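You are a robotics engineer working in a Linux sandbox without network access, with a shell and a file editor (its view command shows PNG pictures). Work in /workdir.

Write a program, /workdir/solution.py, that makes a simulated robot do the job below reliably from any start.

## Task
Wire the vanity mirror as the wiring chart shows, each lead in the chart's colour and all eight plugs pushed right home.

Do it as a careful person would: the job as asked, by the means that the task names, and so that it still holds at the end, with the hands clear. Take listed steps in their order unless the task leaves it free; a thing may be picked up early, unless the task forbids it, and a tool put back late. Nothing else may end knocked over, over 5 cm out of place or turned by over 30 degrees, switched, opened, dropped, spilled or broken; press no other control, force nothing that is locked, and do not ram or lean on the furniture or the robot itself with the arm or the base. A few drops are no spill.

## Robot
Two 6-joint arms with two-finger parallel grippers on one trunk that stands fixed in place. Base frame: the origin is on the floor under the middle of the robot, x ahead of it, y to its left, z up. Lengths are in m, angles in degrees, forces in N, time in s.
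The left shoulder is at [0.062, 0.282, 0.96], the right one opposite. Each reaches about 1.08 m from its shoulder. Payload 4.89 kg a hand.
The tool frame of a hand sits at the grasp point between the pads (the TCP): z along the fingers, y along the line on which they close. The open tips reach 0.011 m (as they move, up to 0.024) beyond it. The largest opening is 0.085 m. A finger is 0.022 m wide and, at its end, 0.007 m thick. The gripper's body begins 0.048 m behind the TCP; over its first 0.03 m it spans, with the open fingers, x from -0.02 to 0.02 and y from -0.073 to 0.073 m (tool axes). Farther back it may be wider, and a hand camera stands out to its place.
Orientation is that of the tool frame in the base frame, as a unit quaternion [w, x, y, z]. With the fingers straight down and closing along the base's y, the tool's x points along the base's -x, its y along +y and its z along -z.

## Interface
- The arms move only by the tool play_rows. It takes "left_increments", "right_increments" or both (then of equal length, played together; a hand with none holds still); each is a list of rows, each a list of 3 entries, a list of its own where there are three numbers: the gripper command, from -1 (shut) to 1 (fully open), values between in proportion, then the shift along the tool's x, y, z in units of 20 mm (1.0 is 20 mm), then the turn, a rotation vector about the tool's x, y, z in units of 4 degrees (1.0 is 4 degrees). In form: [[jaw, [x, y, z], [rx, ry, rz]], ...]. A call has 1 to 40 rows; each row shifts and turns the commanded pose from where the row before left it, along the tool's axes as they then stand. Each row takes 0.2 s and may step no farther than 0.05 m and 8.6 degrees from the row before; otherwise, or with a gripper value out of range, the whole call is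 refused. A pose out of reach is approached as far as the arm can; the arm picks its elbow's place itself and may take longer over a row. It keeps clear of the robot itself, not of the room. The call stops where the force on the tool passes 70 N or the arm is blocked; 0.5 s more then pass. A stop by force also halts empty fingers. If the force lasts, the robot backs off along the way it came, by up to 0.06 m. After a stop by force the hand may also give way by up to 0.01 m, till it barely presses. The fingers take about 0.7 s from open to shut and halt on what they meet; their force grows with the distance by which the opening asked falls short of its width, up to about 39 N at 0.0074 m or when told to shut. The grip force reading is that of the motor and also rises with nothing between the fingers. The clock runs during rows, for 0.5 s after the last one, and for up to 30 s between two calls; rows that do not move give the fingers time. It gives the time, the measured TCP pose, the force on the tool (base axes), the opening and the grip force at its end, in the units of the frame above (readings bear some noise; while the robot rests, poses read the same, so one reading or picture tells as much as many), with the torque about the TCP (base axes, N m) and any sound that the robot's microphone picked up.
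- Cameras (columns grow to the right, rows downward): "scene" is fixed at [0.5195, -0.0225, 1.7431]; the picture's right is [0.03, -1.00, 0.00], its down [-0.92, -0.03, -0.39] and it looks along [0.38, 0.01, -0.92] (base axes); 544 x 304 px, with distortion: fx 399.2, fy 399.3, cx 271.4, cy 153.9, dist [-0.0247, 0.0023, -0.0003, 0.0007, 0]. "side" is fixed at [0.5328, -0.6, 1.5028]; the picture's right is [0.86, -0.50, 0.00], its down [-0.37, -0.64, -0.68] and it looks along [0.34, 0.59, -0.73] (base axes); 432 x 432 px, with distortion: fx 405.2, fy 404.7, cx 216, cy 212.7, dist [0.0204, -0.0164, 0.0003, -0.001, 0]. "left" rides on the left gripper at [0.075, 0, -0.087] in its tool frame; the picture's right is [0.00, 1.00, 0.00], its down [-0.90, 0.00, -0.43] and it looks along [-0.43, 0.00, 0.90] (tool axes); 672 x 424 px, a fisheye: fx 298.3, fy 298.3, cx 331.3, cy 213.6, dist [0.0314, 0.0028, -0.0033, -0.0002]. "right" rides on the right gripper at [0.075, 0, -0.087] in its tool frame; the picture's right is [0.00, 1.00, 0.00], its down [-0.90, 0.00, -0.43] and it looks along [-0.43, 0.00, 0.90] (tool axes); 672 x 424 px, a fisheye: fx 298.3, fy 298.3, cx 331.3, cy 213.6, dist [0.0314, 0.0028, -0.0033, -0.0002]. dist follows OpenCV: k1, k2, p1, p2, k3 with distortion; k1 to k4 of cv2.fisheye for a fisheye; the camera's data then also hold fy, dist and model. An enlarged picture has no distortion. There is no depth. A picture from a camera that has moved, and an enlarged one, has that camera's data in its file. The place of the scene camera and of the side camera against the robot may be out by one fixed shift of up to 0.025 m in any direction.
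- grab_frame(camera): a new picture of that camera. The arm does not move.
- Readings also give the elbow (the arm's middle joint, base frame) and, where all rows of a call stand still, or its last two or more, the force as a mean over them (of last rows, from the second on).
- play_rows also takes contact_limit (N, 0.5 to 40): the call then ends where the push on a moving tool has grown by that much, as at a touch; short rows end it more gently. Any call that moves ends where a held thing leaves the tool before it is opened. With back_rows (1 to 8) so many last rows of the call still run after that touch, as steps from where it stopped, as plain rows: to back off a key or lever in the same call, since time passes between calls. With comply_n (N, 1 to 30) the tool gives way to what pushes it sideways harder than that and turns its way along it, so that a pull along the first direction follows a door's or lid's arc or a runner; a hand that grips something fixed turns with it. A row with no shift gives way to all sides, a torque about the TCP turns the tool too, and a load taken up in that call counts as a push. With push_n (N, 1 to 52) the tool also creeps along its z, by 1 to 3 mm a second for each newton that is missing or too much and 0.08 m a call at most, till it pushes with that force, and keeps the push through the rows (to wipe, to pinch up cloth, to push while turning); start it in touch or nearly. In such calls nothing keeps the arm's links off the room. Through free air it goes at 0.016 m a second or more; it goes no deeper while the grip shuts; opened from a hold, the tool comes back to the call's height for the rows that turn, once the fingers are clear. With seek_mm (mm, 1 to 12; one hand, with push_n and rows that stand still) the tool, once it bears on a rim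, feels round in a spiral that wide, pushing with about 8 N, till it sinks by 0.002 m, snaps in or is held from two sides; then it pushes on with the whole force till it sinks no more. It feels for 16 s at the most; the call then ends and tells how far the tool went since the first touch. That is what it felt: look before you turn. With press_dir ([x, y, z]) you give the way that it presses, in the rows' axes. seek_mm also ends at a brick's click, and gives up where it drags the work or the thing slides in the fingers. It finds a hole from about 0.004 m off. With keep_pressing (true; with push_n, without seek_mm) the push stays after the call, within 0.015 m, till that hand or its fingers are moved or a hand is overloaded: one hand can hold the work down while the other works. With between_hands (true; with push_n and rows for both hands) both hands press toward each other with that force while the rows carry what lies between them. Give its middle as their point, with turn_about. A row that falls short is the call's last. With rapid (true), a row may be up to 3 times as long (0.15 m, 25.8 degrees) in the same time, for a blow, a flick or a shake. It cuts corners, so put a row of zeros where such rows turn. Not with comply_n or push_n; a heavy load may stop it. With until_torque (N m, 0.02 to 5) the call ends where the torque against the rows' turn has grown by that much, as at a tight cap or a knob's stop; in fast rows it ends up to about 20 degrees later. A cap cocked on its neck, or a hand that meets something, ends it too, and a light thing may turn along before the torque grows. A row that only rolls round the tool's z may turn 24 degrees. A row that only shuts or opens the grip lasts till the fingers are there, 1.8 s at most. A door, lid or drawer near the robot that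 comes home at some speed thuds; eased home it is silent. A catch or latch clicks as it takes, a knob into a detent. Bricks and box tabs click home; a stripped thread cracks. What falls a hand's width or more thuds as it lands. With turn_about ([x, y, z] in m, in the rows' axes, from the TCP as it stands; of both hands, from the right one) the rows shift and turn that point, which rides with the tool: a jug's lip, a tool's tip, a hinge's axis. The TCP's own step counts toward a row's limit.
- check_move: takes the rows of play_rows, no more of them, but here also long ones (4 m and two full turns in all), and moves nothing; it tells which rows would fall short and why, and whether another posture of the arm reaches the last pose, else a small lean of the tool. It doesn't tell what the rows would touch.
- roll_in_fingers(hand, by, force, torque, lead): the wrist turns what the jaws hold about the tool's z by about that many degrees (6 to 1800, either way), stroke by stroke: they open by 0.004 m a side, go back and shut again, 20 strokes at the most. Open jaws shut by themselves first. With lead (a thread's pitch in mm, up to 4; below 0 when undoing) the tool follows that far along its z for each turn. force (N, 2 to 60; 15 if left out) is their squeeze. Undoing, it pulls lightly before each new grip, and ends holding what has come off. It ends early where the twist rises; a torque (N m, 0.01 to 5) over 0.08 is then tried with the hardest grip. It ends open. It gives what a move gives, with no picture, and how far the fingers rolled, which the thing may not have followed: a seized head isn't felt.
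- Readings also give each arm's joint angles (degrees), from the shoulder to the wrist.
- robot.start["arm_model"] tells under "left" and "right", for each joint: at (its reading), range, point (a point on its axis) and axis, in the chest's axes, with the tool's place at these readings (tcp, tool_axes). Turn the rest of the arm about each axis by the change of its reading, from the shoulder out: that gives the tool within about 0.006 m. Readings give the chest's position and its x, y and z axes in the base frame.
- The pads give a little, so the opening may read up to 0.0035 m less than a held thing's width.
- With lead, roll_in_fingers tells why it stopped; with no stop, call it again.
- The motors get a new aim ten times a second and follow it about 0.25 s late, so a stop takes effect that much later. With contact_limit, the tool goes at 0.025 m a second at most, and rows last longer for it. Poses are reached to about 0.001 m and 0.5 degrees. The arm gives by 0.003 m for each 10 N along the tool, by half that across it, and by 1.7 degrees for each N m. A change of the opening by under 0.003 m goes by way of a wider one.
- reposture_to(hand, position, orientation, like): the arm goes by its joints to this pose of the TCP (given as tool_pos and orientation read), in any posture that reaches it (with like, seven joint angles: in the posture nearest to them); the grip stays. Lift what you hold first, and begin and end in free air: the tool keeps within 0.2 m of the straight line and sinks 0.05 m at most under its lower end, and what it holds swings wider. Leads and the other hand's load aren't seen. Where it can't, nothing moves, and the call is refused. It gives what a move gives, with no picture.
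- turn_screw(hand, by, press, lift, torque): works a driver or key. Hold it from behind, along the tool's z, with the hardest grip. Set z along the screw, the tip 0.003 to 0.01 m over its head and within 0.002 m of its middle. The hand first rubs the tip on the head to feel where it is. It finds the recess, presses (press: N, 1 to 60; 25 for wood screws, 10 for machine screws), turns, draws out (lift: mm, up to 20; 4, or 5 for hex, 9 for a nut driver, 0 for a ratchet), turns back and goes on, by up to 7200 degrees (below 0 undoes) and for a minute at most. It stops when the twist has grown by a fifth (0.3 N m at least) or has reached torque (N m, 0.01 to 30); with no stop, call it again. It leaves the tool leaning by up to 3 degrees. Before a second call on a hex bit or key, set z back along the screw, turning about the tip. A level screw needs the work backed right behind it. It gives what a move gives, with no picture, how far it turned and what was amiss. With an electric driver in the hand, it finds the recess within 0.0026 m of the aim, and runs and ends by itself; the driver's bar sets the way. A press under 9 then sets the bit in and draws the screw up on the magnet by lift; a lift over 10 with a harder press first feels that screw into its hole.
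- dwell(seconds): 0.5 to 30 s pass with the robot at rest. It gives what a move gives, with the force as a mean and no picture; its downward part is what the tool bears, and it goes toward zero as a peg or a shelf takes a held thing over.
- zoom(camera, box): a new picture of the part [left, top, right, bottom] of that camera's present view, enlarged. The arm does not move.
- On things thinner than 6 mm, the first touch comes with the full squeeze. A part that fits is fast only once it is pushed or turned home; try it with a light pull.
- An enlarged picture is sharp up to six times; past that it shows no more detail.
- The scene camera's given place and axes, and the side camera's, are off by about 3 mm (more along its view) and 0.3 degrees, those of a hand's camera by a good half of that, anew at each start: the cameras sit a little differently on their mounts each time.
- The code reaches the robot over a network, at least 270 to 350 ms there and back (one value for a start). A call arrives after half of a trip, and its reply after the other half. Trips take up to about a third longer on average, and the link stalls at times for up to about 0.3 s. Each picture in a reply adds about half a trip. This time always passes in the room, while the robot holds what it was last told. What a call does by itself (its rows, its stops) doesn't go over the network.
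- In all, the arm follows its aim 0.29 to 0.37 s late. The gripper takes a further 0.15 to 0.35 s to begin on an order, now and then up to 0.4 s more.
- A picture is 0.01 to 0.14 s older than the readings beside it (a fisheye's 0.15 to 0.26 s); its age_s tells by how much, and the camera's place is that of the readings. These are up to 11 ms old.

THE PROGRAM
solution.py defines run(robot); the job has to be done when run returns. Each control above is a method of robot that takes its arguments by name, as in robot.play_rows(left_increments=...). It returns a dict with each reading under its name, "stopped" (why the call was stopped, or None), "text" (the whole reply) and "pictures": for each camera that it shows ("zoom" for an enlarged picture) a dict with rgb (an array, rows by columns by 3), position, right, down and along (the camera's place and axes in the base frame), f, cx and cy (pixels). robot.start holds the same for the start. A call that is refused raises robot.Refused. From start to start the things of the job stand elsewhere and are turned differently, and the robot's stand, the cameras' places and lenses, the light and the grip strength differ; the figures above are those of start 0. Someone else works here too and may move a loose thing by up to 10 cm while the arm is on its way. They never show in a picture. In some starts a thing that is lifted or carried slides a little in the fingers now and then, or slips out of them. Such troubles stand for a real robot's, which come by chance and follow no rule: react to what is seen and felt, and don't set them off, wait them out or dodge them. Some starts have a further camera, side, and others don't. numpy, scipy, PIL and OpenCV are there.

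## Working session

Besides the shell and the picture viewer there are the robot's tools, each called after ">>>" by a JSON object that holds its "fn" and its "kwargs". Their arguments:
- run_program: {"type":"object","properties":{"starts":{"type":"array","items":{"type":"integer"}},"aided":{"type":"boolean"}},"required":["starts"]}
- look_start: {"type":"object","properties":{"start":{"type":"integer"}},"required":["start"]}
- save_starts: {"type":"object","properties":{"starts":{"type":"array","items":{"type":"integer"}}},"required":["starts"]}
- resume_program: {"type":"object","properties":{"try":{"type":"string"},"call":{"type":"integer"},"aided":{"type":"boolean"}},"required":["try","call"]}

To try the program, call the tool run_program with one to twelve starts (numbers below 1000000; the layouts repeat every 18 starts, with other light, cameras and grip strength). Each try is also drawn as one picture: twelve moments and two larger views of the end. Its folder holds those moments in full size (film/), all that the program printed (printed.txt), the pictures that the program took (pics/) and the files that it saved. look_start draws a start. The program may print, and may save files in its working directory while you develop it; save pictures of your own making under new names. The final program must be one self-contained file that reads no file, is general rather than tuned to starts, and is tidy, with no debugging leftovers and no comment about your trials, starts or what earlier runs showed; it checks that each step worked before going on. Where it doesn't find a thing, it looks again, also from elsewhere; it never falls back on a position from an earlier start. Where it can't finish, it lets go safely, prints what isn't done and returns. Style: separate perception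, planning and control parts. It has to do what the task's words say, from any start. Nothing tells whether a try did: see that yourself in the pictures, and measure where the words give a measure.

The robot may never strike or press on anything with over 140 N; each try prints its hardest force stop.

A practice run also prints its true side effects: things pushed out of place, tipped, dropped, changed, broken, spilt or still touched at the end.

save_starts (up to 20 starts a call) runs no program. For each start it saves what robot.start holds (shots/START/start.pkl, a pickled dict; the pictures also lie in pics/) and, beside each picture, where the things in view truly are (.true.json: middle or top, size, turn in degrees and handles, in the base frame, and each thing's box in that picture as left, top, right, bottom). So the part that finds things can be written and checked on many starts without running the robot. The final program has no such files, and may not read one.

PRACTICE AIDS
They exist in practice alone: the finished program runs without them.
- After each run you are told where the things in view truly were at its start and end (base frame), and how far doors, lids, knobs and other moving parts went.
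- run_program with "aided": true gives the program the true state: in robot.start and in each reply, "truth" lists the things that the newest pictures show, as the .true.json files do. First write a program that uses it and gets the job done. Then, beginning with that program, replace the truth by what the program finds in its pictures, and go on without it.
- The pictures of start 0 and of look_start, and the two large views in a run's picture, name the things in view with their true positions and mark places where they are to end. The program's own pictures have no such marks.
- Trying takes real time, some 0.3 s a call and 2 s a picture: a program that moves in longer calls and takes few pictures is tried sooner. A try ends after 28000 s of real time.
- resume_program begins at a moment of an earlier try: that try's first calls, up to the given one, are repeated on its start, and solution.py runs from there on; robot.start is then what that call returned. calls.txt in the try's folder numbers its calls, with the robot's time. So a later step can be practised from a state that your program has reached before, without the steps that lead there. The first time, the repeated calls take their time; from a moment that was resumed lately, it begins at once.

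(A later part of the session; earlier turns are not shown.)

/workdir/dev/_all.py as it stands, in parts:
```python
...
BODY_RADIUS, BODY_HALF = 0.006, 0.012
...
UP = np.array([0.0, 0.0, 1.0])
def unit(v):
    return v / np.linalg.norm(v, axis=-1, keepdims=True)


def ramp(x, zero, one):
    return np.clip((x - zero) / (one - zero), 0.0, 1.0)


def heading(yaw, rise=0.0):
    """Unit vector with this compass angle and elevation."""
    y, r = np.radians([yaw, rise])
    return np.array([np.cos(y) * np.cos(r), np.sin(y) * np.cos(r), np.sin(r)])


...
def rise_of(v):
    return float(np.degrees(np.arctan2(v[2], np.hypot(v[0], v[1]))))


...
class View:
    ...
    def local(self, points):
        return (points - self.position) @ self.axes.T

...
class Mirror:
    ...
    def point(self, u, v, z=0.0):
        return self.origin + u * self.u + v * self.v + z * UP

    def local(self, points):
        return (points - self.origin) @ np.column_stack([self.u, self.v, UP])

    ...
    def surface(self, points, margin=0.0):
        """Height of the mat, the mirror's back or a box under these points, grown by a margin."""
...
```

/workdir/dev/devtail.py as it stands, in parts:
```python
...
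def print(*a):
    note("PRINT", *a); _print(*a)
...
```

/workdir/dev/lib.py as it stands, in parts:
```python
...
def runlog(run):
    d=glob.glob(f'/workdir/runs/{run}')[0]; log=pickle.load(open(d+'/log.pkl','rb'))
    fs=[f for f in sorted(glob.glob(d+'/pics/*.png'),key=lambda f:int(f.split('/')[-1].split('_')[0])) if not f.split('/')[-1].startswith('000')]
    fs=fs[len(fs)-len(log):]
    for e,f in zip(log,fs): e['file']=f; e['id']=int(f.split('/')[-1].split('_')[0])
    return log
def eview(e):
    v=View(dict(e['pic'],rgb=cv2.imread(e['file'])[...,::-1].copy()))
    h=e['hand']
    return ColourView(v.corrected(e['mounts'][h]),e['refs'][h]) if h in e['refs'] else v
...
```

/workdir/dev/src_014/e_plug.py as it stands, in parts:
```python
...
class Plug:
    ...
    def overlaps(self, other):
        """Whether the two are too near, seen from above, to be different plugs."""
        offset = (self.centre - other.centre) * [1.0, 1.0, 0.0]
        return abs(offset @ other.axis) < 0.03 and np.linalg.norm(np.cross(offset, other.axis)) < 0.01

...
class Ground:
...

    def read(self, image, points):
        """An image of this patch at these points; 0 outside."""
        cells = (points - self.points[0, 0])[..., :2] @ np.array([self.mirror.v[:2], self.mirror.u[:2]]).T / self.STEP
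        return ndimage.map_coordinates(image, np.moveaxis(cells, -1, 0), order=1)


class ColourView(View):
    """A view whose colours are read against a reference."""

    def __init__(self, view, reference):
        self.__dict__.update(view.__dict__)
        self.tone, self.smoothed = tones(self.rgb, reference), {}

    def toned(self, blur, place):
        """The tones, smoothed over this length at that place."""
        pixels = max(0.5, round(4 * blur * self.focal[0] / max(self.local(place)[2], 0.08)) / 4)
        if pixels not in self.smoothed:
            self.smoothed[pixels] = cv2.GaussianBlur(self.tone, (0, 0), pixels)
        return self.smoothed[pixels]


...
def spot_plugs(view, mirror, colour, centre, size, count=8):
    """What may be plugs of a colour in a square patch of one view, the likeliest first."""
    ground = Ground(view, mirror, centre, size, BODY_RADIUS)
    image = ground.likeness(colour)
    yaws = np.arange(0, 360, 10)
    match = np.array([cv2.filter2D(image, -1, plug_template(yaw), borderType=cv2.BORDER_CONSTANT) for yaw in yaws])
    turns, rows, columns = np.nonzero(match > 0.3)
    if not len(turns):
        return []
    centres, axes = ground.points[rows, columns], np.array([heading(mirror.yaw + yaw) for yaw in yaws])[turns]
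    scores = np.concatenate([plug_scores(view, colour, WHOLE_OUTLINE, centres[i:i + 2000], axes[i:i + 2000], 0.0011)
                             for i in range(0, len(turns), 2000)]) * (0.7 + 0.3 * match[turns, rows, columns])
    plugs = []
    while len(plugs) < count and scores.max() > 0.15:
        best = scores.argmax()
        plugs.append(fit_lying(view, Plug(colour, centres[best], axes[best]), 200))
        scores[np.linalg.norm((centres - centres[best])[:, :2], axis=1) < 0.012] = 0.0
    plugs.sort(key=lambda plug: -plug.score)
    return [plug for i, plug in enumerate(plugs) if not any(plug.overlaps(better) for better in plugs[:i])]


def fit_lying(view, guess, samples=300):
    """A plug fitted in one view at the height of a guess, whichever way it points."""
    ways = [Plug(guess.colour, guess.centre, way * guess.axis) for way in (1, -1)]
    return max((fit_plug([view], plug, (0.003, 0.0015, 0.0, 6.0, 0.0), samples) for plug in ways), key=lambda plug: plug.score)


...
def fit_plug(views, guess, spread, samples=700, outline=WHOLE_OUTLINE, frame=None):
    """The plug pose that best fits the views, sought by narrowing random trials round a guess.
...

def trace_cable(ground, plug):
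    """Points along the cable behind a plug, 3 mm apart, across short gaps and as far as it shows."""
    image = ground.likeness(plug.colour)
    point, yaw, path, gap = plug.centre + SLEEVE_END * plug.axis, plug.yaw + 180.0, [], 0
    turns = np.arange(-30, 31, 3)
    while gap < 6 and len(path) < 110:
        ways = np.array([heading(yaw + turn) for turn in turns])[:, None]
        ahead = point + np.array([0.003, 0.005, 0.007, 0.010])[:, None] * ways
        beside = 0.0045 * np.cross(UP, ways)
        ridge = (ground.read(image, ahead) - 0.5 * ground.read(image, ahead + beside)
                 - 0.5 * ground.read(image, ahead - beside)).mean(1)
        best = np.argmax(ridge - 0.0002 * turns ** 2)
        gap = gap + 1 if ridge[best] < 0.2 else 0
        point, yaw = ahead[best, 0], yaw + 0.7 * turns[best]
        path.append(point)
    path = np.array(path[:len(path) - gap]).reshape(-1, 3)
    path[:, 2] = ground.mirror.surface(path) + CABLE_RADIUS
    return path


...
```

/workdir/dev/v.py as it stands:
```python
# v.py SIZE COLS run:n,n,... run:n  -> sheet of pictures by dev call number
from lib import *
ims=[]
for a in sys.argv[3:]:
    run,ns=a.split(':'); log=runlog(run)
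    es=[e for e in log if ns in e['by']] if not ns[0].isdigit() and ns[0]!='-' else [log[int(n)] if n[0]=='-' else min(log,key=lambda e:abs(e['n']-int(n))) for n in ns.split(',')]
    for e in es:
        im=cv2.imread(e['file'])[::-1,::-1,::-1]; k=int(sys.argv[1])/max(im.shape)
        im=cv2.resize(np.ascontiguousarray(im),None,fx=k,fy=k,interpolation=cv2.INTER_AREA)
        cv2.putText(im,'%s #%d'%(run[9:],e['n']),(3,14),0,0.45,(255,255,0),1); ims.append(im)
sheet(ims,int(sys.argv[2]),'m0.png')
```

>>> {"fn": "run_program", "kwargs": {"starts": [21,23,24,25,26,27,29,30,31,32,33,35]}}

```text
start 21: the program ran to its end; ended at 831 s after 343 calls; force stops 0; side effects: none; picture: runs/016_start21/film.png
truly, at the start (base frame, m): black lead middle [0.746, 0.368, 0.75]; black plug middle [0.63, 0.32, 0.749], turned 90.0 degrees; black plug middle [0.783, 0.485, 0.746], turned 180.0 degrees; white lead middle [0.819, 0.275, 0.746]; white plug middle [0.644, 0.256, 0.749], turned -84.0 degrees; white plug middle [0.994, 0.295, 0.749], turned -84.0 degrees; red lead middle [0.8, -0.331, 0.755]; red plug middle [0.68, -0.399, 0.749], turned -68.0 degrees; red plug middle [0.894, -0.227, 0.763], turned -28.0 degrees; white lead middle [0.824, -0.385, 0.746]; white plug middle [0.651, -0.351, 0.749], turned -102.0 degrees; white plug middle [0.995, -0.424, 0.749], turned -104.0 degrees
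truly, at the end (base frame, m): black lead middle [0.679, 0.035, 0.768]; black plug middle [0.757, 0.009, 0.774], turned -90.0 degrees; black plug middle [0.757, 0.071, 0.774], turned 90.0 degrees; white lead middle [0.68, 0.088, 0.77]; white plug middle [0.757, -0.027, 0.774], turned 90.0 degrees; white plug middle [0.756, 0.18, 0.774], turned -90.0 degrees; red lead middle [0.681, -0.136, 0.766]; red plug middle [0.757, -0.099, 0.774], turned 89.0 degrees; red plug middle [0.757, -0.185, 0.774], turned -90.0 degrees; white lead middle [0.676, -0.164, 0.767]; white plug middle [0.757, -0.063, 0.774], turned 90.0 degrees; white plug middle [0.757, -0.27, 0.774], turned -90.0 degrees
All eight plugs are home.

start 23: the program ran to its end; ended at 932 s after 395 calls; force stops 0; side effects: none; picture: runs/016_start23/film.png
truly, at the start (base frame, m): black lead middle [0.896, 0.28, 0.746]; black plug middle [0.755, 0.272, 0.749], turned -87.0 degrees; black plug middle [1.037, 0.287, 0.749], turned -87.0 degrees; white lead middle [0.868, 0.163, 0.746]; white plug middle [0.692, 0.163, 0.749], turned -90.0 degrees; white plug middle [1.044, 0.162, 0.749], turned -90.0 degrees; red lead middle [0.887, -0.454, 0.746]; red plug middle [0.747, -0.445, 0.749], turned -93.0 degrees; red plug middle [1.028, -0.462, 0.749], turned -93.0 degrees; white lead middle [0.878, -0.41, 0.746]; white plug middle [0.702, -0.401, 0.749], turned -93.0 degrees; white plug middle [1.053, -0.42, 0.749], turned -93.0 degrees
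truly, at the end (base frame, m): black lead middle [0.729, -0.033, 0.766]; black plug middle [0.807, -0.068, 0.774], turned 91.0 degrees; black plug middle [0.806, -0.005, 0.774], turned -91.0 degrees; white lead middle [0.729, 0.012, 0.767]; white plug middle [0.807, -0.103, 0.774], turned 90.0 degrees; white plug middle [0.806, 0.104, 0.774], turned -90.0 degrees; red lead middle [0.732, -0.21, 0.765]; red plug middle [0.807, -0.175, 0.774], turned 90.0 degrees; red plug middle [0.808, -0.261, 0.774], turned -90.0 degrees; white lead middle [0.727, -0.242, 0.766]; white plug middle [0.807, -0.139, 0.774], turned 90.0 degrees; white plug middle [0.808, -0.346, 0.774], turned -89.0 degrees
All eight plugs are home.

start 24: the program ran to its end; ended at 820 s after 345 calls; force stops 0; side effects: none; picture: runs/016_start24/film.png
truly, at the start (base frame, m): black lead middle [0.882, 0.258, 0.746]; black plug middle [0.741, 0.259, 0.749], turned -90.0 degrees; black plug middle [1.023, 0.258, 0.749], turned -90.0 degrees; white lead middle [0.883, 0.214, 0.746]; white plug middle [0.708, 0.229, 0.749], turned -95.0 degrees; white plug middle [1.058, 0.198, 0.749], turned -95.0 degrees; red lead middle [0.877, -0.48, 0.746]; red plug middle [0.736, -0.482, 0.749], turned -89.0 degrees; red plug middle [1.017, -0.479, 0.749], turned -89.0 degrees; white lead middle [0.864, -0.425, 0.746]; white plug middle [0.69, -0.401, 0.749], turned -98.0 degrees; white plug middle [1.039, -0.448, 0.749], turned -98.0 degrees
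truly, at the end (base frame, m): black lead middle [0.717, 0.001, 0.765]; black plug middle [0.794, -0.039, 0.774], turned 90.0 degrees; black plug middle [0.795, 0.023, 0.774], turned -92.0 degrees; white lead middle [0.717, 0.041, 0.766]; white plug middle [0.793, -0.075, 0.774], turned 89.0 degrees; white plug middle [0.797, 0.132, 0.774], turned -91.0 degrees; red lead middle [0.716, -0.179, 0.765]; red plug middle [0.792, -0.147, 0.774], turned 89.0 degrees; red plug middle [0.79, -0.233, 0.774], turned -91.0 degrees; white lead middle [0.71, -0.211, 0.766]; white plug middle [0.793, -0.111, 0.774], turned 89.0 degrees; white plug middle [0.789, -0.318, 0.774], turned -91.0 degrees
All eight plugs are home.

start 25: the program ran to its end; ended at 835 s after 347 calls; force stops 0; side effects: none; picture: runs/016_start25/film.png
truly, at the start (base frame, m): black lead middle [0.805, 0.34, 0.746]; black plug middle [0.665, 0.337, 0.749], turned -89.0 degrees; black plug middle [0.946, 0.343, 0.749], turned -89.0 degrees; white lead middle [0.814, 0.26, 0.746]; white plug middle [0.638, 0.252, 0.749], turned -87.0 degrees; white plug middle [0.989, 0.268, 0.749], turned -87.0 degrees; red lead middle [0.799, -0.395, 0.746]; red plug middle [0.659, -0.397, 0.749], turned -89.0 degrees; red plug middle [0.94, -0.393, 0.749], turned -89.0 degrees; white lead middle [0.827, -0.354, 0.746]; white plug middle [0.651, -0.351, 0.749], turned -91.0 degrees; white plug middle [1.002, -0.358, 0.749], turned -91.0 degrees; vanity mirror back middle [0.815, -0.046, 0.77], turned -92.0 degrees
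truly, at the end (base frame, m): black lead middle [0.674, 0.05, 0.765]; black plug middle [0.75, 0.011, 0.774], turned 88.0 degrees; black plug middle [0.753, 0.073, 0.774], turned -94.0 degrees; white lead middle [0.675, 0.093, 0.767]; white plug middle [0.749, -0.025, 0.774], turned 88.0 degrees; white plug middle [0.757, 0.182, 0.774], turned -93.0 degrees; red lead middle [0.669, -0.128, 0.765]; red plug middle [0.746, -0.097, 0.774], turned 87.0 degrees; red plug middle [0.742, -0.183, 0.774], turned -92.0 degrees; white lead middle [0.662, -0.159, 0.766]; white plug middle [0.747, -0.061, 0.774], turned 88.0 degrees; white plug middle [0.738, -0.268, 0.774], turned -92.0 degrees
All eight plugs are home.

start 26: the program ran to its end; ended at 1070 s after 451 calls; force stops 0; side effects: none; picture: runs/016_start26/film.png
truly, at the start (base frame, m): black lead middle [0.801, 0.303, 0.746]; black plug middle [0.661, 0.314, 0.749], turned -95.0 degrees; black plug middle [0.941, 0.291, 0.749], turned -95.0 degrees; white lead middle [0.829, 0.27, 0.746]; white plug middle [0.654, 0.276, 0.749], turned -92.0 degrees; white plug middle [1.005, 0.264, 0.749], turned -92.0 degrees; red lead middle [0.783, -0.421, 0.746]; red plug middle [0.644, -0.4, 0.749], turned -98.0 degrees; red plug middle [0.923, -0.441, 0.749], turned -98.0 degrees; white lead middle [0.816, -0.339, 0.746]; white plug middle [0.64, -0.344, 0.749], turned -88.0 degrees; white plug middle [0.992, -0.334, 0.749], turned -88.0 degrees
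truly, at the end (base frame, m): black lead middle [0.669, 0.054, 0.769]; black plug middle [0.745, 0.016, 0.774], turned 89.0 degrees; black plug middle [0.747, 0.078, 0.774], turned -93.0 degrees; white lead middle [0.668, 0.094, 0.764]; white plug middle [0.744, -0.02, 0.774], turned 88.0 degrees; white plug middle [0.751, 0.187, 0.774], turned -91.0 degrees; red lead middle [0.666, -0.124, 0.765]; red plug middle [0.742, -0.092, 0.774], turned 88.0 degrees; red plug middle [0.739, -0.178, 0.774], turned -92.0 degrees; white lead middle [0.659, -0.156, 0.766]; white plug middle [0.743, -0.056, 0.774], turned 88.0 degrees; white plug middle [0.737, -0.263, 0.774], turned -92.0 degrees
SWITCH LAMP L to LEFT LAMP: the plug did not go into LEFT LAMP
All eight plugs are home.

start 27: the program ran to its end; ended at 868 s after 361 calls; force stops 0; side effects: none; picture: runs/016_start27/film.png
truly, at the start (base frame, m): black lead middle [0.815, 0.319, 0.746]; black plug middle [0.675, 0.323, 0.749], turned -92.0 degrees; black plug middle [0.956, 0.315, 0.749], turned -92.0 degrees; white lead middle [0.817, 0.266, 0.746]; white plug middle [0.641, 0.267, 0.749], turned -91.0 degrees; white plug middle [0.992, 0.264, 0.749], turned -91.0 degrees; red lead middle [0.832, -0.413, 0.746]; red plug middle [0.692, -0.426, 0.749], turned -85.0 degrees; red plug middle [0.972, -0.4, 0.749], turned -85.0 degrees; white lead middle [0.829, -0.317, 0.746]; white plug middle [0.654, -0.306, 0.749], turned -94.0 degrees; white plug middle [1.004, -0.329, 0.749], turned -94.0 degrees; vanity mirror back middle [0.81, -0.026, 0.77], turned -90.0 degrees
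truly, at the end (base frame, m): black lead middle [0.665, 0.06, 0.767]; black plug middle [0.743, 0.026, 0.774], turned 91.0 degrees; black plug middle [0.743, 0.089, 0.774], turned -90.0 degrees; white lead middle [0.665, 0.105, 0.768]; white plug middle [0.744, -0.009, 0.774], turned 90.0 degrees; white plug middle [0.742, 0.198, 0.774], turned -89.0 degrees; red lead middle [0.67, -0.116, 0.765]; red plug middle [0.745, -0.081, 0.774], turned 90.0 degrees; red plug middle [0.745, -0.167, 0.774], turned -89.0 degrees; white lead middle [0.664, -0.148, 0.769]; white plug middle [0.744, -0.045, 0.774], turned 91.0 degrees; white plug middle [0.745, -0.252, 0.775], turned -91.0 degrees
All eight plugs are home.

start 29: the program ran to its end; ended at 888 s after 361 calls; force stops 0; side effects: none; picture: runs/016_start29/film.png
truly, at the start (base frame, m): black lead middle [0.799, 0.364, 0.746]; black plug middle [0.66, 0.386, 0.749], turned -99.0 degrees; black plug middle [0.938, 0.342, 0.749], turned -99.0 degrees; white lead middle [0.822, 0.307, 0.746]; white plug middle [0.646, 0.317, 0.749], turned -93.0 degrees; white plug middle [0.997, 0.298, 0.749], turned -93.0 degrees; red lead middle [0.807, -0.345, 0.746]; red plug middle [0.671, -0.356, 0.749], turned -94.0 degrees; red plug middle [0.944, -0.33, 0.749], turned -91.0 degrees; white lead middle [0.832, -0.323, 0.752]; white plug middle [0.659, -0.294, 0.749], turned -90.0 degrees; white plug middle [1.003, -0.368, 0.749], turned -107.0 degrees; vanity mirror back middle [0.805, -0.012, 0.77], turned -90.0 degrees
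truly, at the end (base frame, m): black lead middle [0.66, 0.075, 0.766]; black plug middle [0.738, 0.042, 0.774], turned 91.0 degrees; black plug middle [0.737, 0.104, 0.774], turned -91.0 degrees; white lead middle [0.66, 0.12, 0.768]; white plug middle [0.738, 0.006, 0.774], turned 90.0 degrees; white plug middle [0.737, 0.213, 0.774], turned -90.0 degrees; red lead middle [0.663, -0.102, 0.765]; red plug middle [0.738, -0.066, 0.774], turned 90.0 degrees; red plug middle [0.739, -0.152, 0.774], turned -89.0 degrees; white lead middle [0.66, -0.141, 0.768]; white plug middle [0.739, -0.237, 0.774], turned -90.0 degrees; white plug middle [0.738, -0.03, 0.774], turned 91.0 degrees
All eight plugs are home.

start 30: the program ran to its end; ended at 900 s after 370 calls; force stops 0; side effects: none; picture: runs/016_start30/film.png
truly, at the start (base frame, m): black lead middle [0.851, 0.217, 0.746]; black plug middle [0.711, 0.217, 0.749], turned -90.0 degrees; black plug middle [0.992, 0.217, 0.749], turned -90.0 degrees; white lead middle [0.819, 0.145, 0.746]; white plug middle [0.644, 0.132, 0.749], turned -86.0 degrees; white plug middle [0.994, 0.159, 0.749], turned -86.0 degrees; red lead middle [0.785, -0.514, 0.746]; red plug middle [0.647, -0.54, 0.749], turned -79.0 degrees; red plug middle [0.923, -0.487, 0.749], turned -79.0 degrees; white lead middle [0.829, -0.47, 0.746]; white plug middle [0.654, -0.483, 0.749], turned -86.0 degrees; white plug middle [1.005, -0.457, 0.749], turned -86.0 degrees; vanity mirror back middle [0.826, -0.165, 0.77], turned -91.0 degrees
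truly, at the end (base frame, m): black lead middle [0.682, -0.073, 0.765]; black plug middle [0.76, -0.11, 0.774], turned 90.0 degrees; black plug middle [0.761, -0.048, 0.774], turned -91.0 degrees; white lead middle [0.682, -0.031, 0.767]; white plug middle [0.759, -0.146, 0.774], turned 89.0 degrees; white plug middle [0.762, 0.061, 0.774], turned -91.0 degrees; red lead middle [0.683, -0.251, 0.765]; red plug middle [0.758, -0.218, 0.774], turned 89.0 degrees; red plug middle [0.758, -0.304, 0.774], turned -90.0 degrees; white lead middle [0.677, -0.283, 0.766]; white plug middle [0.759, -0.182, 0.774], turned 89.0 degrees; white plug middle [0.757, -0.389, 0.774], turned -91.0 degrees
All eight plugs are home.

start 31: the program ran to its end; ended at 880 s after 354 calls; force stops 0; side effects: none; picture: runs/016_start31/film.png
truly, at the start (base frame, m): black lead middle [0.838, 0.322, 0.746]; black plug middle [0.698, 0.316, 0.749], turned -88.0 degrees; black plug middle [0.979, 0.327, 0.749], turned -88.0 degrees; white lead middle [0.814, 0.276, 0.746]; white plug middle [0.639, 0.275, 0.749], turned -90.0 degrees; white plug middle [0.99, 0.277, 0.749], turned -90.0 degrees; red lead middle [0.82, -0.416, 0.746]; red plug middle [0.681, -0.439, 0.749], turned -81.0 degrees; red plug middle [0.959, -0.393, 0.749], turned -81.0 degrees; white lead middle [0.822, -0.354, 0.746]; white plug middle [0.646, -0.356, 0.749], turned -89.0 degrees; white plug middle [0.998, -0.353, 0.749], turned -90.0 degrees; vanity mirror back middle [0.81, -0.046, 0.77], turned -92.0 degrees
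truly, at the end (base frame, m): black lead middle [0.667, 0.047, 0.766]; black plug middle [0.744, 0.01, 0.774], turned 89.0 degrees; black plug middle [0.746, 0.073, 0.774], turned -93.0 degrees; white lead middle [0.669, 0.092, 0.767]; white plug middle [0.743, -0.025, 0.774], turned 88.0 degrees; white plug middle [0.749, 0.181, 0.774], turned -92.0 degrees; red lead middle [0.664, -0.129, 0.765]; red plug middle [0.741, -0.097, 0.774], turned 88.0 degrees; red plug middle [0.738, -0.183, 0.774], turned -92.0 degrees; white lead middle [0.658, -0.161, 0.766]; white plug middle [0.742, -0.061, 0.774], turned 88.0 degrees; white plug middle [0.735, -0.268, 0.774], turned -92.0 degrees
All eight plugs are home.

start 32: the program ran to its end; ended at 977 s after 386 calls; force stops 0; side effects: none; picture: runs/016_start32/film.png
truly, at the start (base frame, m): black lead middle [0.837, 0.283, 0.746]; black plug middle [0.697, 0.294, 0.749], turned -94.0 degrees; black plug middle [0.977, 0.272, 0.749], turned -95.0 degrees; white lead middle [0.825, 0.22, 0.746]; white plug middle [0.65, 0.221, 0.749], turned -90.0 degrees; white plug middle [1.001, 0.218, 0.749], turned -90.0 degrees; red lead middle [0.794, -0.476, 0.746]; red plug middle [0.654, -0.467, 0.749], turned -94.0 degrees; red plug middle [0.934, -0.485, 0.749], turned -94.0 degrees; white lead middle [0.82, -0.426, 0.746]; white plug middle [0.645, -0.436, 0.749], turned -87.0 degrees; white plug middle [0.995, -0.416, 0.749], turned -87.0 degrees; vanity mirror back middle [0.82, -0.077, 0.77], turned -90.0 degrees
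truly, at the end (base frame, m): black lead middle [0.675, 0.01, 0.767]; black plug middle [0.753, -0.022, 0.773], turned 91.0 degrees; black plug middle [0.753, 0.04, 0.774], turned -91.0 degrees; white lead middle [0.676, 0.059, 0.768]; white plug middle [0.753, -0.058, 0.774], turned 90.0 degrees; white plug middle [0.754, 0.149, 0.774], turned -90.0 degrees; red lead middle [0.677, -0.163, 0.765]; red plug middle [0.752, -0.13, 0.774], turned 90.0 degrees; red plug middle [0.752, -0.216, 0.774], turned -90.0 degrees; white lead middle [0.671, -0.197, 0.765]; white plug middle [0.752, -0.094, 0.773], turned 90.0 degrees; white plug middle [0.751, -0.301, 0.773], turned -90.0 degrees
SWITCH LAMP R to RIGHT LAMP: something is under the fingers
All eight plugs are home.

start 33: the program ran to its end; ended at 1070 s after 430 calls; force stops 0; side effects: none; picture: runs/016_start33/film.png
truly, at the start (base frame, m): black lead middle [0.947, 0.338, 0.746]; black plug middle [0.807, 0.345, 0.749], turned -93.0 degrees; black plug middle [1.088, 0.331, 0.749], turned -93.0 degrees; white lead middle [0.917, 0.288, 0.746]; white plug middle [0.746, 0.331, 0.749], turned -104.0 degrees; white plug middle [1.087, 0.245, 0.749], turned -104.0 degrees; red lead middle [0.944, -0.414, 0.746]; red plug middle [0.804, -0.421, 0.749], turned -87.0 degrees; red plug middle [1.085, -0.407, 0.749], turned -87.0 degrees; white lead middle [0.918, -0.387, 0.746]; white plug middle [0.743, -0.404, 0.749], turned -85.0 degrees; white plug middle [1.093, -0.371, 0.749], turned -85.0 degrees
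truly, at the end (base frame, m): black lead middle [0.764, 0.043, 0.766]; black plug middle [0.841, 0.007, 0.774], turned 89.0 degrees; black plug middle [0.842, 0.069, 0.774], turned -93.0 degrees; white lead middle [0.765, 0.088, 0.767]; white plug middle [0.84, -0.029, 0.774], turned 88.0 degrees; white plug middle [0.844, 0.178, 0.773], turned -92.0 degrees; red lead middle [0.762, -0.133, 0.765]; red plug middle [0.838, -0.101, 0.774], turned 88.0 degrees; red plug middle [0.837, -0.187, 0.774], turned -91.0 degrees; white lead middle [0.756, -0.166, 0.765]; white plug middle [0.839, -0.065, 0.774], turned 89.0 degrees; white plug middle [0.835, -0.272, 0.773], turned -91.0 degrees
SWITCH LAMP R to RIGHT LAMP: the white plug is not where it was seen
All eight plugs are home.

start 35: the program ran to its end; ended at 982 s after 426 calls; force stops 0; side effects: none; picture: runs/016_start35/film.png
truly, at the start (base frame, m): black lead middle [0.827, 0.288, 0.746]; black plug middle [0.686, 0.281, 0.749], turned -87.0 degrees; black plug middle [0.967, 0.294, 0.749], turned -87.0 degrees; white lead middle [0.82, 0.205, 0.746]; white plug middle [0.644, 0.205, 0.749], turned -90.0 degrees; white plug middle [0.996, 0.205, 0.749], turned -90.0 degrees; red lead middle [0.8, -0.476, 0.747]; red plug middle [0.665, -0.443, 0.749], turned -108.0 degrees; red plug middle [0.941, -0.485, 0.749], turned -87.0 degrees; white lead middle [0.834, -0.444, 0.746]; white plug middle [0.663, -0.484, 0.749], turned -78.0 degrees; white plug middle [1.006, -0.407, 0.749], turned -78.0 degrees; vanity mirror back middle [0.81, -0.084, 0.77], turned -90.0 degrees
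truly, at the end (base frame, m): black lead middle [0.665, 0.004, 0.766]; black plug middle [0.743, -0.03, 0.774], turned 90.0 degrees; black plug middle [0.743, 0.033, 0.774], turned -91.0 degrees; white lead middle [0.665, 0.05, 0.767]; white plug middle [0.743, -0.065, 0.774], turned 90.0 degrees; white plug middle [0.743, 0.142, 0.774], turned -90.0 degrees; red lead middle [0.667, -0.171, 0.767]; red plug middle [0.742, -0.137, 0.774], turned 89.0 degrees; red plug middle [0.742, -0.223, 0.774], turned -90.0 degrees; white lead middle [0.662, -0.201, 0.765]; white plug middle [0.743, -0.101, 0.774], turned 90.0 degrees; white plug middle [0.742, -0.308, 0.774], turned -91.0 degrees
SWITCH LAMP R to RIGHT LAMP: the right arm fell short: stopped in row 4 (right hand): the force on the tool changed by as much as was asked; the commanded pose now lies on the row's line, as far along as the tool got
All eight plugs are home.
```

```bash
cd /workdir; for d in runs/016_*; do echo $d $(grep -c snag $d/notes.txt) snags; grep -h -E "HEARD|anew" $d/notes.txt | cut -c1-120; done
```

```text
runs/016_start21 1 snags
runs/016_start23 1 snags
runs/016_start24 1 snags
runs/016_start25 2 snags
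runs/016_start26 1 snags
runs/016_start27 1 snags
runs/016_start29 0 snags
runs/016_start30 1 snags
runs/016_start31 1 snags
runs/016_start32 0 snags
runs/016_start33 2 snags
runs/016_start35 0 snags
```

```bash
cd /workdir && grep -B16 -A14 "PRINT SW" runs/016_start26/notes.txt | cut -c1-130; for s in 32 33 35; do echo == $s; grep -B5 -A9 "PRINT SW" runs/016_start$s/notes.txt | cut -c1-130; done
```

```text
[222 t535] in hand [0.6, 0.9, 0.6] 0.8425 False
[222 t535] socket [0.0, 0.0, -0.2]
[227 t547] pushed 15.0 0.0009 snap 0.0117
[231 t554] seat SWITCH LAMP L 0.0001 0.0002 0.6779
[234 t558] spot white [53.2, 291.0, -25.3] 40.5367 0.6892 0.7792
[238 t571] measured [52.4, 292.9, -24.1] 38.7827 -12.0278 0.7089 0.777
[238 t571] plan direct LEFT LAMP 38.7827 6.0 0.021
[247 t590] picked 0.0119 -0.0001 36.8
[255 t611] in hand [-0.2, 0.5, -0.2] 0.63 False
[255 t611] socket [-0.0, -0.0, -0.1]
[260 t622] pushed 15.0 0.0058  0.0119
[261 t622] in hand [-4.2, -0.1, 4.2] 0.6673 True
[267 t633] pushed 15.0 0.0129  0.0119
[268 t633] in hand [2.9, 0.3, -2.7] 0.6637 True
[274 t645] pushed 15.0 0.0095  0.0119
[275 t645] in hand [-0.5, -0.1, 0.3] 0.689 True
[277 t651] PRINT SWITCH LAMP L to LEFT LAMP: the plug did not go into LEFT LAMP
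[282 t661] seat SWITCH LAMP L 0.0001 -0.0001 0.6796
[284 t664] seat LEFT LAMP -0.021 -0.0022 0.1434
[289 t672] spot white [-89.4, 269.7, -25.3] 50.2356 0.7128 0.7884
[293 t687] measured [-89.0, 271.1, -22.3] 51.9322 -16.0086 0.6151 0.775
[293 t687] plan relay LEFT LAMP -120.0678 31.0086 0.0202
[304 t714] picked 0.0121 0.0003 36.6
[313 t736] spot white [-60.0, 191.2, -11.4] 34.4791 0.6123 0.6163
[317 t749] measured [-60.5, 192.3, -11.5] 35.2 -0.6156 0.6152 0.6113
[317 t749] plan direct LEFT LAMP 35.2 6.0 0.021
[326 t769] picked 0.0115 0.0001 37.0
[333 t783] in hand [0.2, 0.3, 0.3] 0.6835 False
[333 t783] socket [-0.0, -0.0, -0.0]
[338 t795] pushed 15.0 0.0003 snap 0.0115
[342 t802] seat LEFT LAMP 0.0006 0.0001 0.6393
== 32
[276 t712] spot white [-98.5, -206.2, -11.4] -80.2273 0.3916 0.467
[277 t712] spot white [17.0, -215.7, 28.5] -162.764 0.3708 0.359
[278 t712] spot white [-99.8, -232.6, -11.4] 174.4976 0.3279 0.3129
[282 t724] measured [-100.5, -202.3, -15.3] 106.1001 8.0196 0.5124 0.4871
[282 t724] plan relay SWITCH LAMP R -73.8999 6.9804 0.021
[287 t742] PRINT SWITCH LAMP R to RIGHT LAMP: something is under the fingers
[290 t748] seat SWITCH LAMP R -0.0183 -0.0039 0.1216
[292 t751] seat RIGHT LAMP -0.0205 -0.0004 0.1036
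[299 t763] spot white [188.9, -335.8, -25.3] -4.01 0.6933 0.7713
[302 t774] spot white [-89.4, -190.8, -11.4] 108.1442 0.4293 0.5509
[303 t774] spot white [43.4, 127.0, 28.5] 93.8093 0.3777 0.3868
[304 t774] spot white [12.3, 90.7, 28.5] 164.3802 0.3728 0.4061
[305 t774] spot white [15.1, -233.8, 28.5] 172.6841 0.3543 0.3528
[309 t790] measured [-89.7, -190.0, -11.9] 110.6523 -1.6928 0.4215 0.5345
[309 t790] plan direct SWITCH LAMP R 110.6523 6.0 0.021
== 33
[321 t805] spot white [-99.4, -206.7, -11.4] 101.7081 0.3748 0.454
[322 t805] spot white [-83.0, -227.2, -11.4] -91.2001 0.3415 0.3408
[323 t805] spot white [-108.3, -177.5, -11.4] 173.5005 0.3217 0.3707
[327 t817] measured [-101.3, -202.8, -16.1] 105.8329 6.6028 0.4972 0.4695
[331 t827] measured [274.7, -326.9, -29.5] -109.518 13.666 0.0539 0.056
[331 t827] PRINT SWITCH LAMP R to RIGHT LAMP: the white plug is not where it was seen
[334 t834] seat SWITCH LAMP R -0.0186 0.0044 0.0817
[336 t838] seat RIGHT LAMP -0.0159 0.0072 0.0495
[343 t850] spot white [191.8, -321.0, -25.3] -0.7205 0.6819 0.7634
[346 t859] spot white [-89.9, -190.2, -11.4] 108.0819 0.4406 0.5548
[347 t859] spot white [-98.6, -204.9, -11.4] -74.4658 0.3938 0.4844
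[348 t859] spot white [42.6, 126.8, 28.5] 92.3898 0.3843 0.4006
[349 t859] spot white [11.6, 89.6, 28.5] 166.7529 0.367 0.4072
[353 t876] measured [-89.9, -190.2, -10.7] 109.2123 -0.603 0.4983 0.5075
[353 t876] plan direct SWITCH LAMP R 109.2123 6.0 0.021
== 35
[323 t754] picked 0.0118 0.0003 37.9
[331 t774] in hand [-0.2, 0.5, -0.2] 0.6338 False
[331 t774] socket [0.0, 0.1, -0.0]
[336 t785] pushed 15.0 0.004  0.0118
[337 t785] in hand [-6.0, -0.4, 6.2] 0.6764 True
[340 t792] PRINT SWITCH LAMP R to RIGHT LAMP: the right arm fell short: stopped in row 4 (right hand): the force on the tool chang
[345 t802] seat SWITCH LAMP R -0.0003 0.0001 0.682
[347 t805] seat RIGHT LAMP -0.0193 0.0071 0.1894
[352 t813] spot white [-96.0, -271.1, -25.3] -59.9318 0.6959 0.785
[356 t828] measured [-93.7, -272.5, -21.6] -61.1698 -16.4248 0.6745 0.7721
[356 t828] plan relay RIGHT LAMP 118.8302 31.4248 0.021
[367 t854] picked 0.0117 0.0004 37.5
[376 t876] spot white [-59.5, -191.2, -11.4] -35.4908 0.5985 0.5971
[377 t876] spot white [-100.9, -206.6, -11.4] -103.4429 0.4107 0.4755
[378 t876] spot white [-104.9, -178.1, -11.4] -178.678 0.3838 0.3995
```

```bash
cd /workdir/dev && python v.py 320 4 016_start26:255,261,268,275 016_start35:331,337,351,376 016_start32:275,282,302,309
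```

```text
(no output)
```

View /workdir/dev/m0.png

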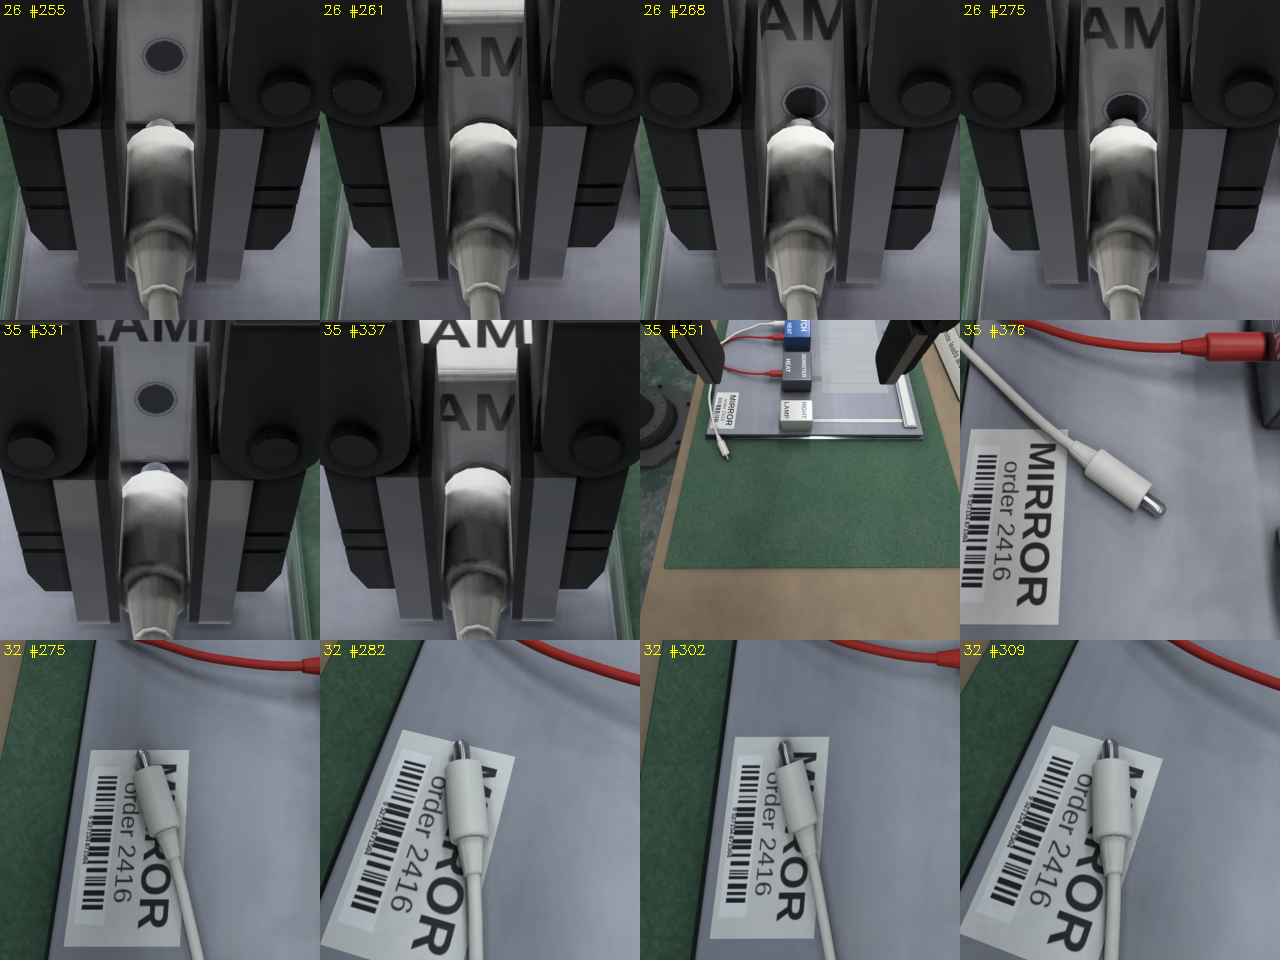

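```bash
cd /workdir && grep -B1 -h "plan direct .* LAMP -\?[0-9.]* 6.0 " runs/016_start35/notes.txt | cut -c1-120; python - <<'E'
p='src/e_plug.py'; s=open(p).read()
s=s.replace('''    plugs.sort(key=lambda plug: -plug.score)
    return [plug for i, plug in enumerate(plugs) if not any(plug.overlaps(better) for better in plugs[:i])]
''','''    return plugs


def distinct(plugs):
    """The best fit for each place, the likeliest first."""
    kept = []
    for plug in sorted(plugs, key=lambda plug: -plug.score):
        if not any(map(plug.overlaps, kept)):
            kept.append(plug)
    return kept


def fit_free(views, mirror, rough):
    """A free plug near a rough one, from two close views; the second has it in the middle.

    A fit that sinks into the ground has found flat print and loses its score.
    """
    fits = []
    for near in spot_plugs(views[1], mirror, rough.colour, rough.centre, 0.07, 4) + [fit_lying(views[1], rough)]:
        frame = np.column_stack([near.axis, np.cross(UP, near.axis), unit(near.centre - views[1].position)])
        plug = fit_plug(views, near, (0.002, 0.0012, 0.008, 4.0, 10.0), frame=frame)
        raised = plug.centre[2] - mirror.surface(plug.centre, -0.003) - BODY_RADIUS
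        plug.score *= ramp(raised, -0.005, -0.002)
        if abs(raised) < 0.0014 and abs(rise_of(plug.axis)) < 7.0:
            plug = Plug(plug.colour, plug.centre - raised * UP, heading(plug.yaw, 0.3 * rise_of(plug.axis)), plug.score)
        fits.append(plug)
    return max(fits, key=lambda plug: plug.score - 2.0 * np.linalg.norm(plug.centre - rough.centre))
''')
s=s.replace('"""What may be plugs of a colour in a square patch of one view, the likeliest first."""','"""What may be plugs of a colour in a square patch of one view."""')
a=s.index('def trace_cable(')
s=s[:a]
a=s.index('    def read(self, image, points):'); b=s.index('class ColourView')
s=s[:a].rstrip()+'\n\n\n'+s[b:]
open(p,'w').write(s)
E
cat > dev/t11.py <<'E'
from lib import *
import re
for run in sys.argv[1:]:
    log=runlog(run); es=[e for e in log if 'measure_plug' in e['by']]
    notes=open(f'/workdir/runs/{run}/notes.txt').read()
    for a,b in zip(es[::2],es[1::2]):
        m=Mirror(*b['mirror']); views=[eview(a),eview(b)]
        line=re.search(r'\[%d t\d+\] measured \[(.*?)\] (\S+) (\S+) (\S+) (\S+)'%b['n'],notes)
        c=np.array(eval(line[1]))/1000; col=re.findall(r'spot (\w+)',notes[:line.start()])[-1]
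        ce=m.point(*c); ce[2]=m.surface(ce)+BODY_RADIUS
        t=time.time(); p=fit_free(views,m,Plug(col,ce,heading(float(line[2]))))
        print(run[9:],b['n'],col,line[1],line[2],line[3],line[5],'->',np.round(m.local(p.centre)*1000,1),round(p.yaw,1),round(rise_of(p.axis),1),round(p.score,2),round(time.time()-t,1))
E
cd dev && python t11.py 016_start32 016_start33 016_start35 2>&1 | grep white
```

```text
[312 t730] measured [42.3, -289.9, -24.1] -40.7115 -11.799 0.6924 0.7781
[312 t730] plan direct RIGHT LAMP -40.7115 6.0 0.021
--
[382 t890] measured [-58.7, -191.3, -11.1] -35.2321 -0.7497 0.6052 0.61
[382 t890] plan direct RIGHT LAMP -35.2321 6.0 0.021
32 194 white -117.8, 295.2, -24.8 -179.6276 -2.8598 0.78 -> [-117.8  295.2  -25.3] -179.7 -0.9 0.78 5.6
32 223 white 52.4, 291.1, -23.3 38.7056 -12.3875 0.7775 -> [ 52.5 291.1 -23.3] 38.7 -12.5 0.78 5.5
32 255 white -116.2, -361.0, -25.4 -176.0369 3.6509 0.7596 -> [-116.2 -361.   -25.3] -176.0 1.1 0.76 4.5
32 282 white -100.5, -202.3, -15.3 106.1001 8.0196 0.4871 -> [ -89.5 -190.7  -11.4] 110.3 -0.3 0.53 6.2
32 309 white -89.7, -190.0, -11.9 110.6523 -1.6928 0.5345 -> [ -89.7 -190.   -11.4] 110.8 -0.7 0.53 6.0
32 342 white 49.7, -294.1, -23.8 -37.0463 -10.6549 0.7813 -> [  49.7 -294.1  -23.8] -37.1 -10.6 0.78 5.7
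33 216 white -114.7, 375.4, -24.3 166.5417 5.3715 0.7477 -> [-114.7  375.4  -25.3] 166.5 1.6 0.75 4.7
33 237 white -94.6, 195.8, -11.5 -113.6353 -1.9863 0.6637 -> [-94.6 195.8 -11.4] -113.7 -0.6 0.66 3.7
33 268 white 57.8, 291.2, -23.1 34.6935 -13.2733 0.7599 -> [ 57.4 290.9 -23.1] 34.2 -10.5 0.77 4.4
33 302 white -99.1, -358.7, -25.1 -174.3564 4.7864 0.7431 -> [ -99.1 -358.7  -25.3] -174.4 1.4 0.74 3.6
33 327 white -101.3, -202.8, -16.1 105.8329 6.6028 0.4695 -> [ -89.7 -190.6   -9.7] 108.5 -2.1 0.52 5.7
33 331 white 274.7, -326.9, -29.5 -109.518 13.666 0.056 -> [ 283.6 -338.3  -36.1] 92.5 1.2 0.0 1.6
33 353 white -89.9, -190.2, -10.7 109.2123 -0.603 0.5075 -> [ -90.  -190.2  -11.4] 109.3 -0.2 0.51 5.8
33 384 white 47.5, -291.4, -22.8 -37.9704 -11.5383 0.7749 -> [  47.5 -291.4  -22.8] -38.0 -11.4 0.77 6.2
35 178 white -110.7, 290.0, -25.2 -179.525 -1.1921 0.7928 -> [-110.7  290.   -25.3] -179.5 -0.4 0.79 5.0
35 214 white 53.5, 290.5, -23.2 39.8198 -12.1193 0.7761 -> [ 53.5 290.5 -23.2] 39.8 -12.1 0.78 5.5
35 249 white -90.5, -401.1, -24.6 -166.864 4.8188 0.75 -> [ -90.5 -401.1  -25.3] -166.8 1.5 0.75 4.7
35 276 white -92.8, -193.5, -10.8 115.7371 -2.2849 0.5287 -> [ -92.9 -193.5  -11.4] 115.6 -0.6 0.53 5.3
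35 312 white 42.3, -289.9, -24.1 -40.7115 -11.799 0.7781 -> [  42.3 -289.9  -24.1] -40.7 -11.8 0.78 5.7
35 356 white -93.7, -272.5, -21.6 -61.1698 -16.4248 0.7721 -> [ -93.7 -272.5  -21.6] -61.2 -16.4 0.77 5.1
35 382 white -58.7, -191.3, -11.1 -35.2321 -0.7497 0.61 -> [ -58.7 -191.3  -11.4] -35.3 -0.2 0.61 6.0
```

```bash
cd /workdir && ls runs/016_start21 runs/016_start21/film | head -30; python - <<'E'
import glob,re,numpy as np
rows=[]
for d in sorted(glob.glob('runs/016_*')):
    t=open(d+'/notes.txt').read()
    L=t.splitlines(); out=[]
    for i,l in enumerate(L):
        m=re.search(r'plan (\w+) (DRIVER OUT|DEMISTER HEAT) (\S+) (\S+) (\S+)',l)
        if m: 
            k=re.search(r'measured \[(.*?)\] (\S+)',L[i-1]); out.append('%s %s h%.0f p%s o%s'%(m[1][0],k[1],float(k[2]),m[4][:4],m[5]))
    ih=[np.array(eval(x)) for x in re.findall(r'in hand (\[.*?\]) \S+ False',t)]
    g=[float(x) for x in re.findall(r'seat [A-Z ]+ (\S+)',t)[-8:]]
    print(d[9:],out,'| ih',np.abs(ih).max(0),'gap',min(g),max(g),'snapless',len(re.findall(r'pushed \S+ \S+  ',t)))
E
grep -h snag runs/016*/notes.txt | cut -c1-60
```

```text
runs/016_start21:
calls.txt
film
film.png
log.pkl
notes.txt
pics
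printed.txt
solution.py

runs/016_start21/film:
00_0s.png
01_24s.png
02_67s.png
03_93s.png
04_133s.png
05_178s.png
06_257s.png
07_324s.png
08_412s.png
09_515s.png
10_721s.png
11_831s.png
start21 ['d -81.4, 230.5, -11.8 h46 p6.0 o0.021', 'd -52.6, -224.2, -11.3 h-34 p6.0 o0.021'] | ih [0.6 1.  0.6] gap -0.0003 0.0006 snapless 0
start23 ['d -21.9, 221.3, -10.7 h53 p15.0 o0.0218', 'd -64.6, -214.2, -10.5 h-35 p6.0 o0.021'] | ih [0.9 0.5 0.9] gap 0.0 0.0008 snapless 0
start24 ['d -84.7, 204.6, -11.0 h49 p6.0 o0.021', 'd -68.2, -213.8, -11.6 h-36 p6.0 o0.021'] | ih [1.3 1.4 1.3] gap -0.0003 0.0008 snapless 0
start25 ['d -56.9, 191.1, -10.9 h42 p6.0 o0.021', 'd -68.5, -216.1, -11.0 h-38 p6.0 o0.021'] | ih [1.5 0.6 1.5] gap -0.0002 0.0006 snapless 0
start26 ['d -60.0, 195.8, -11.8 h47 p6.0 o0.021', 'd -63.7, -217.5, -12.1 h-38 p6.0 o0.021'] | ih [0.7 0.9 0.7] gap 0.0 0.0006 snapless 3
start27 ['d -63.8, 202.8, -11.0 h56 p6.0 o0.021', 'd -72.8, -215.9, -11.2 h-38 p6.0 o0.021'] | ih [0.7 0.2 0.7] gap -0.0021 0.0007 snapless 1
start29 ['d -60.3, 199.9, -11.2 h54 p6.0 o0.021', 'd -25.6, -211.7, -11.8 h-21 p6.0 o0.021'] | ih [0.7 0.5 0.7] gap -0.0001 0.0006 snapless 0
start30 ['d -49.3, 209.8, -10.5 h47 p6.0 o0.021', 'd -58.1, -214.2, -11.5 h-33 p6.0 o0.021'] | ih [0.6 0.8 0.6] gap -0.0004 0.0007 snapless 0
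start31 ['d -53.2, 195.4, -11.1 h47 p6.0 o0.021', 'd -69.6, -216.0, -11.0 h-39 p6.0 o0.021'] | ih [1.1 0.6 1.1] gap -0.0002 0.0005 snapless 0
start32 ['d -84.2, 207.9, -11.1 h69 p6.0 o0.021', 'd -39.0, -208.2, -10.9 h-29 p6.0 o0.021'] | ih [1.6 1.  1.6] gap -0.0003 0.0012 snapless 0
start33 ['d -57.5, 193.1, -10.8 h45 p6.0 o0.021', 'd -46.1, -207.1, -11.8 h-32 p6.0 o0.021'] | ih [1.  0.5 1. ] gap -0.0004 0.0012 snapless 0
start35 ['d -43.0, 196.0, -11.3 h48 p6.0 o0.021', 'd -45.6, -207.7, -11.5 h-31 p6.0 o0.021'] | ih [0.7 1.  0.7] gap -0.0001 0.0008 snapless 1
[141 t347] snag [-58.0, 10.7, 92.7] [-300.0, -100.0, 400.0] 
[153 t362] snag [-54.1, 13.5, 93.2] [-200.0, 500.0, -200.0] 
[139 t338] snag [-53.1, 9.9, 94.9] [0.5, 0.8, -0.1] stopped 
[51 t117] snag [-58.4, -5.2, 94.2] [0.9, 5.2, -2.2] stopped 
[141 t336] snag [-53.0, 11.6, 94.3] [-200.0, -500.0, 100.0] 
[74 t172] snag [-58.5, -10.6, 93.8] [-0.9, -0.4, -0.6] stopp
[159 t380] snag [-54.0, 10.8, 93.9] [-0.1, 0.7, -0.3] stoppe
[142 t346] snag [-59.1, 8.8, 93.8] [0.4, -0.4, -0.9] stopped
[140 t349] snag [-56.5, 11.2, 93.7] [-400.0, 300.0, 0.0] sto
[76 t181] snag [-52.5, -11.0, 95.1] [300.0, -300.0, 0.0] sto
[159 t398] snag [-56.2, 12.8, 93.5] [0.0, 600.0, 0.0] stoppe
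```

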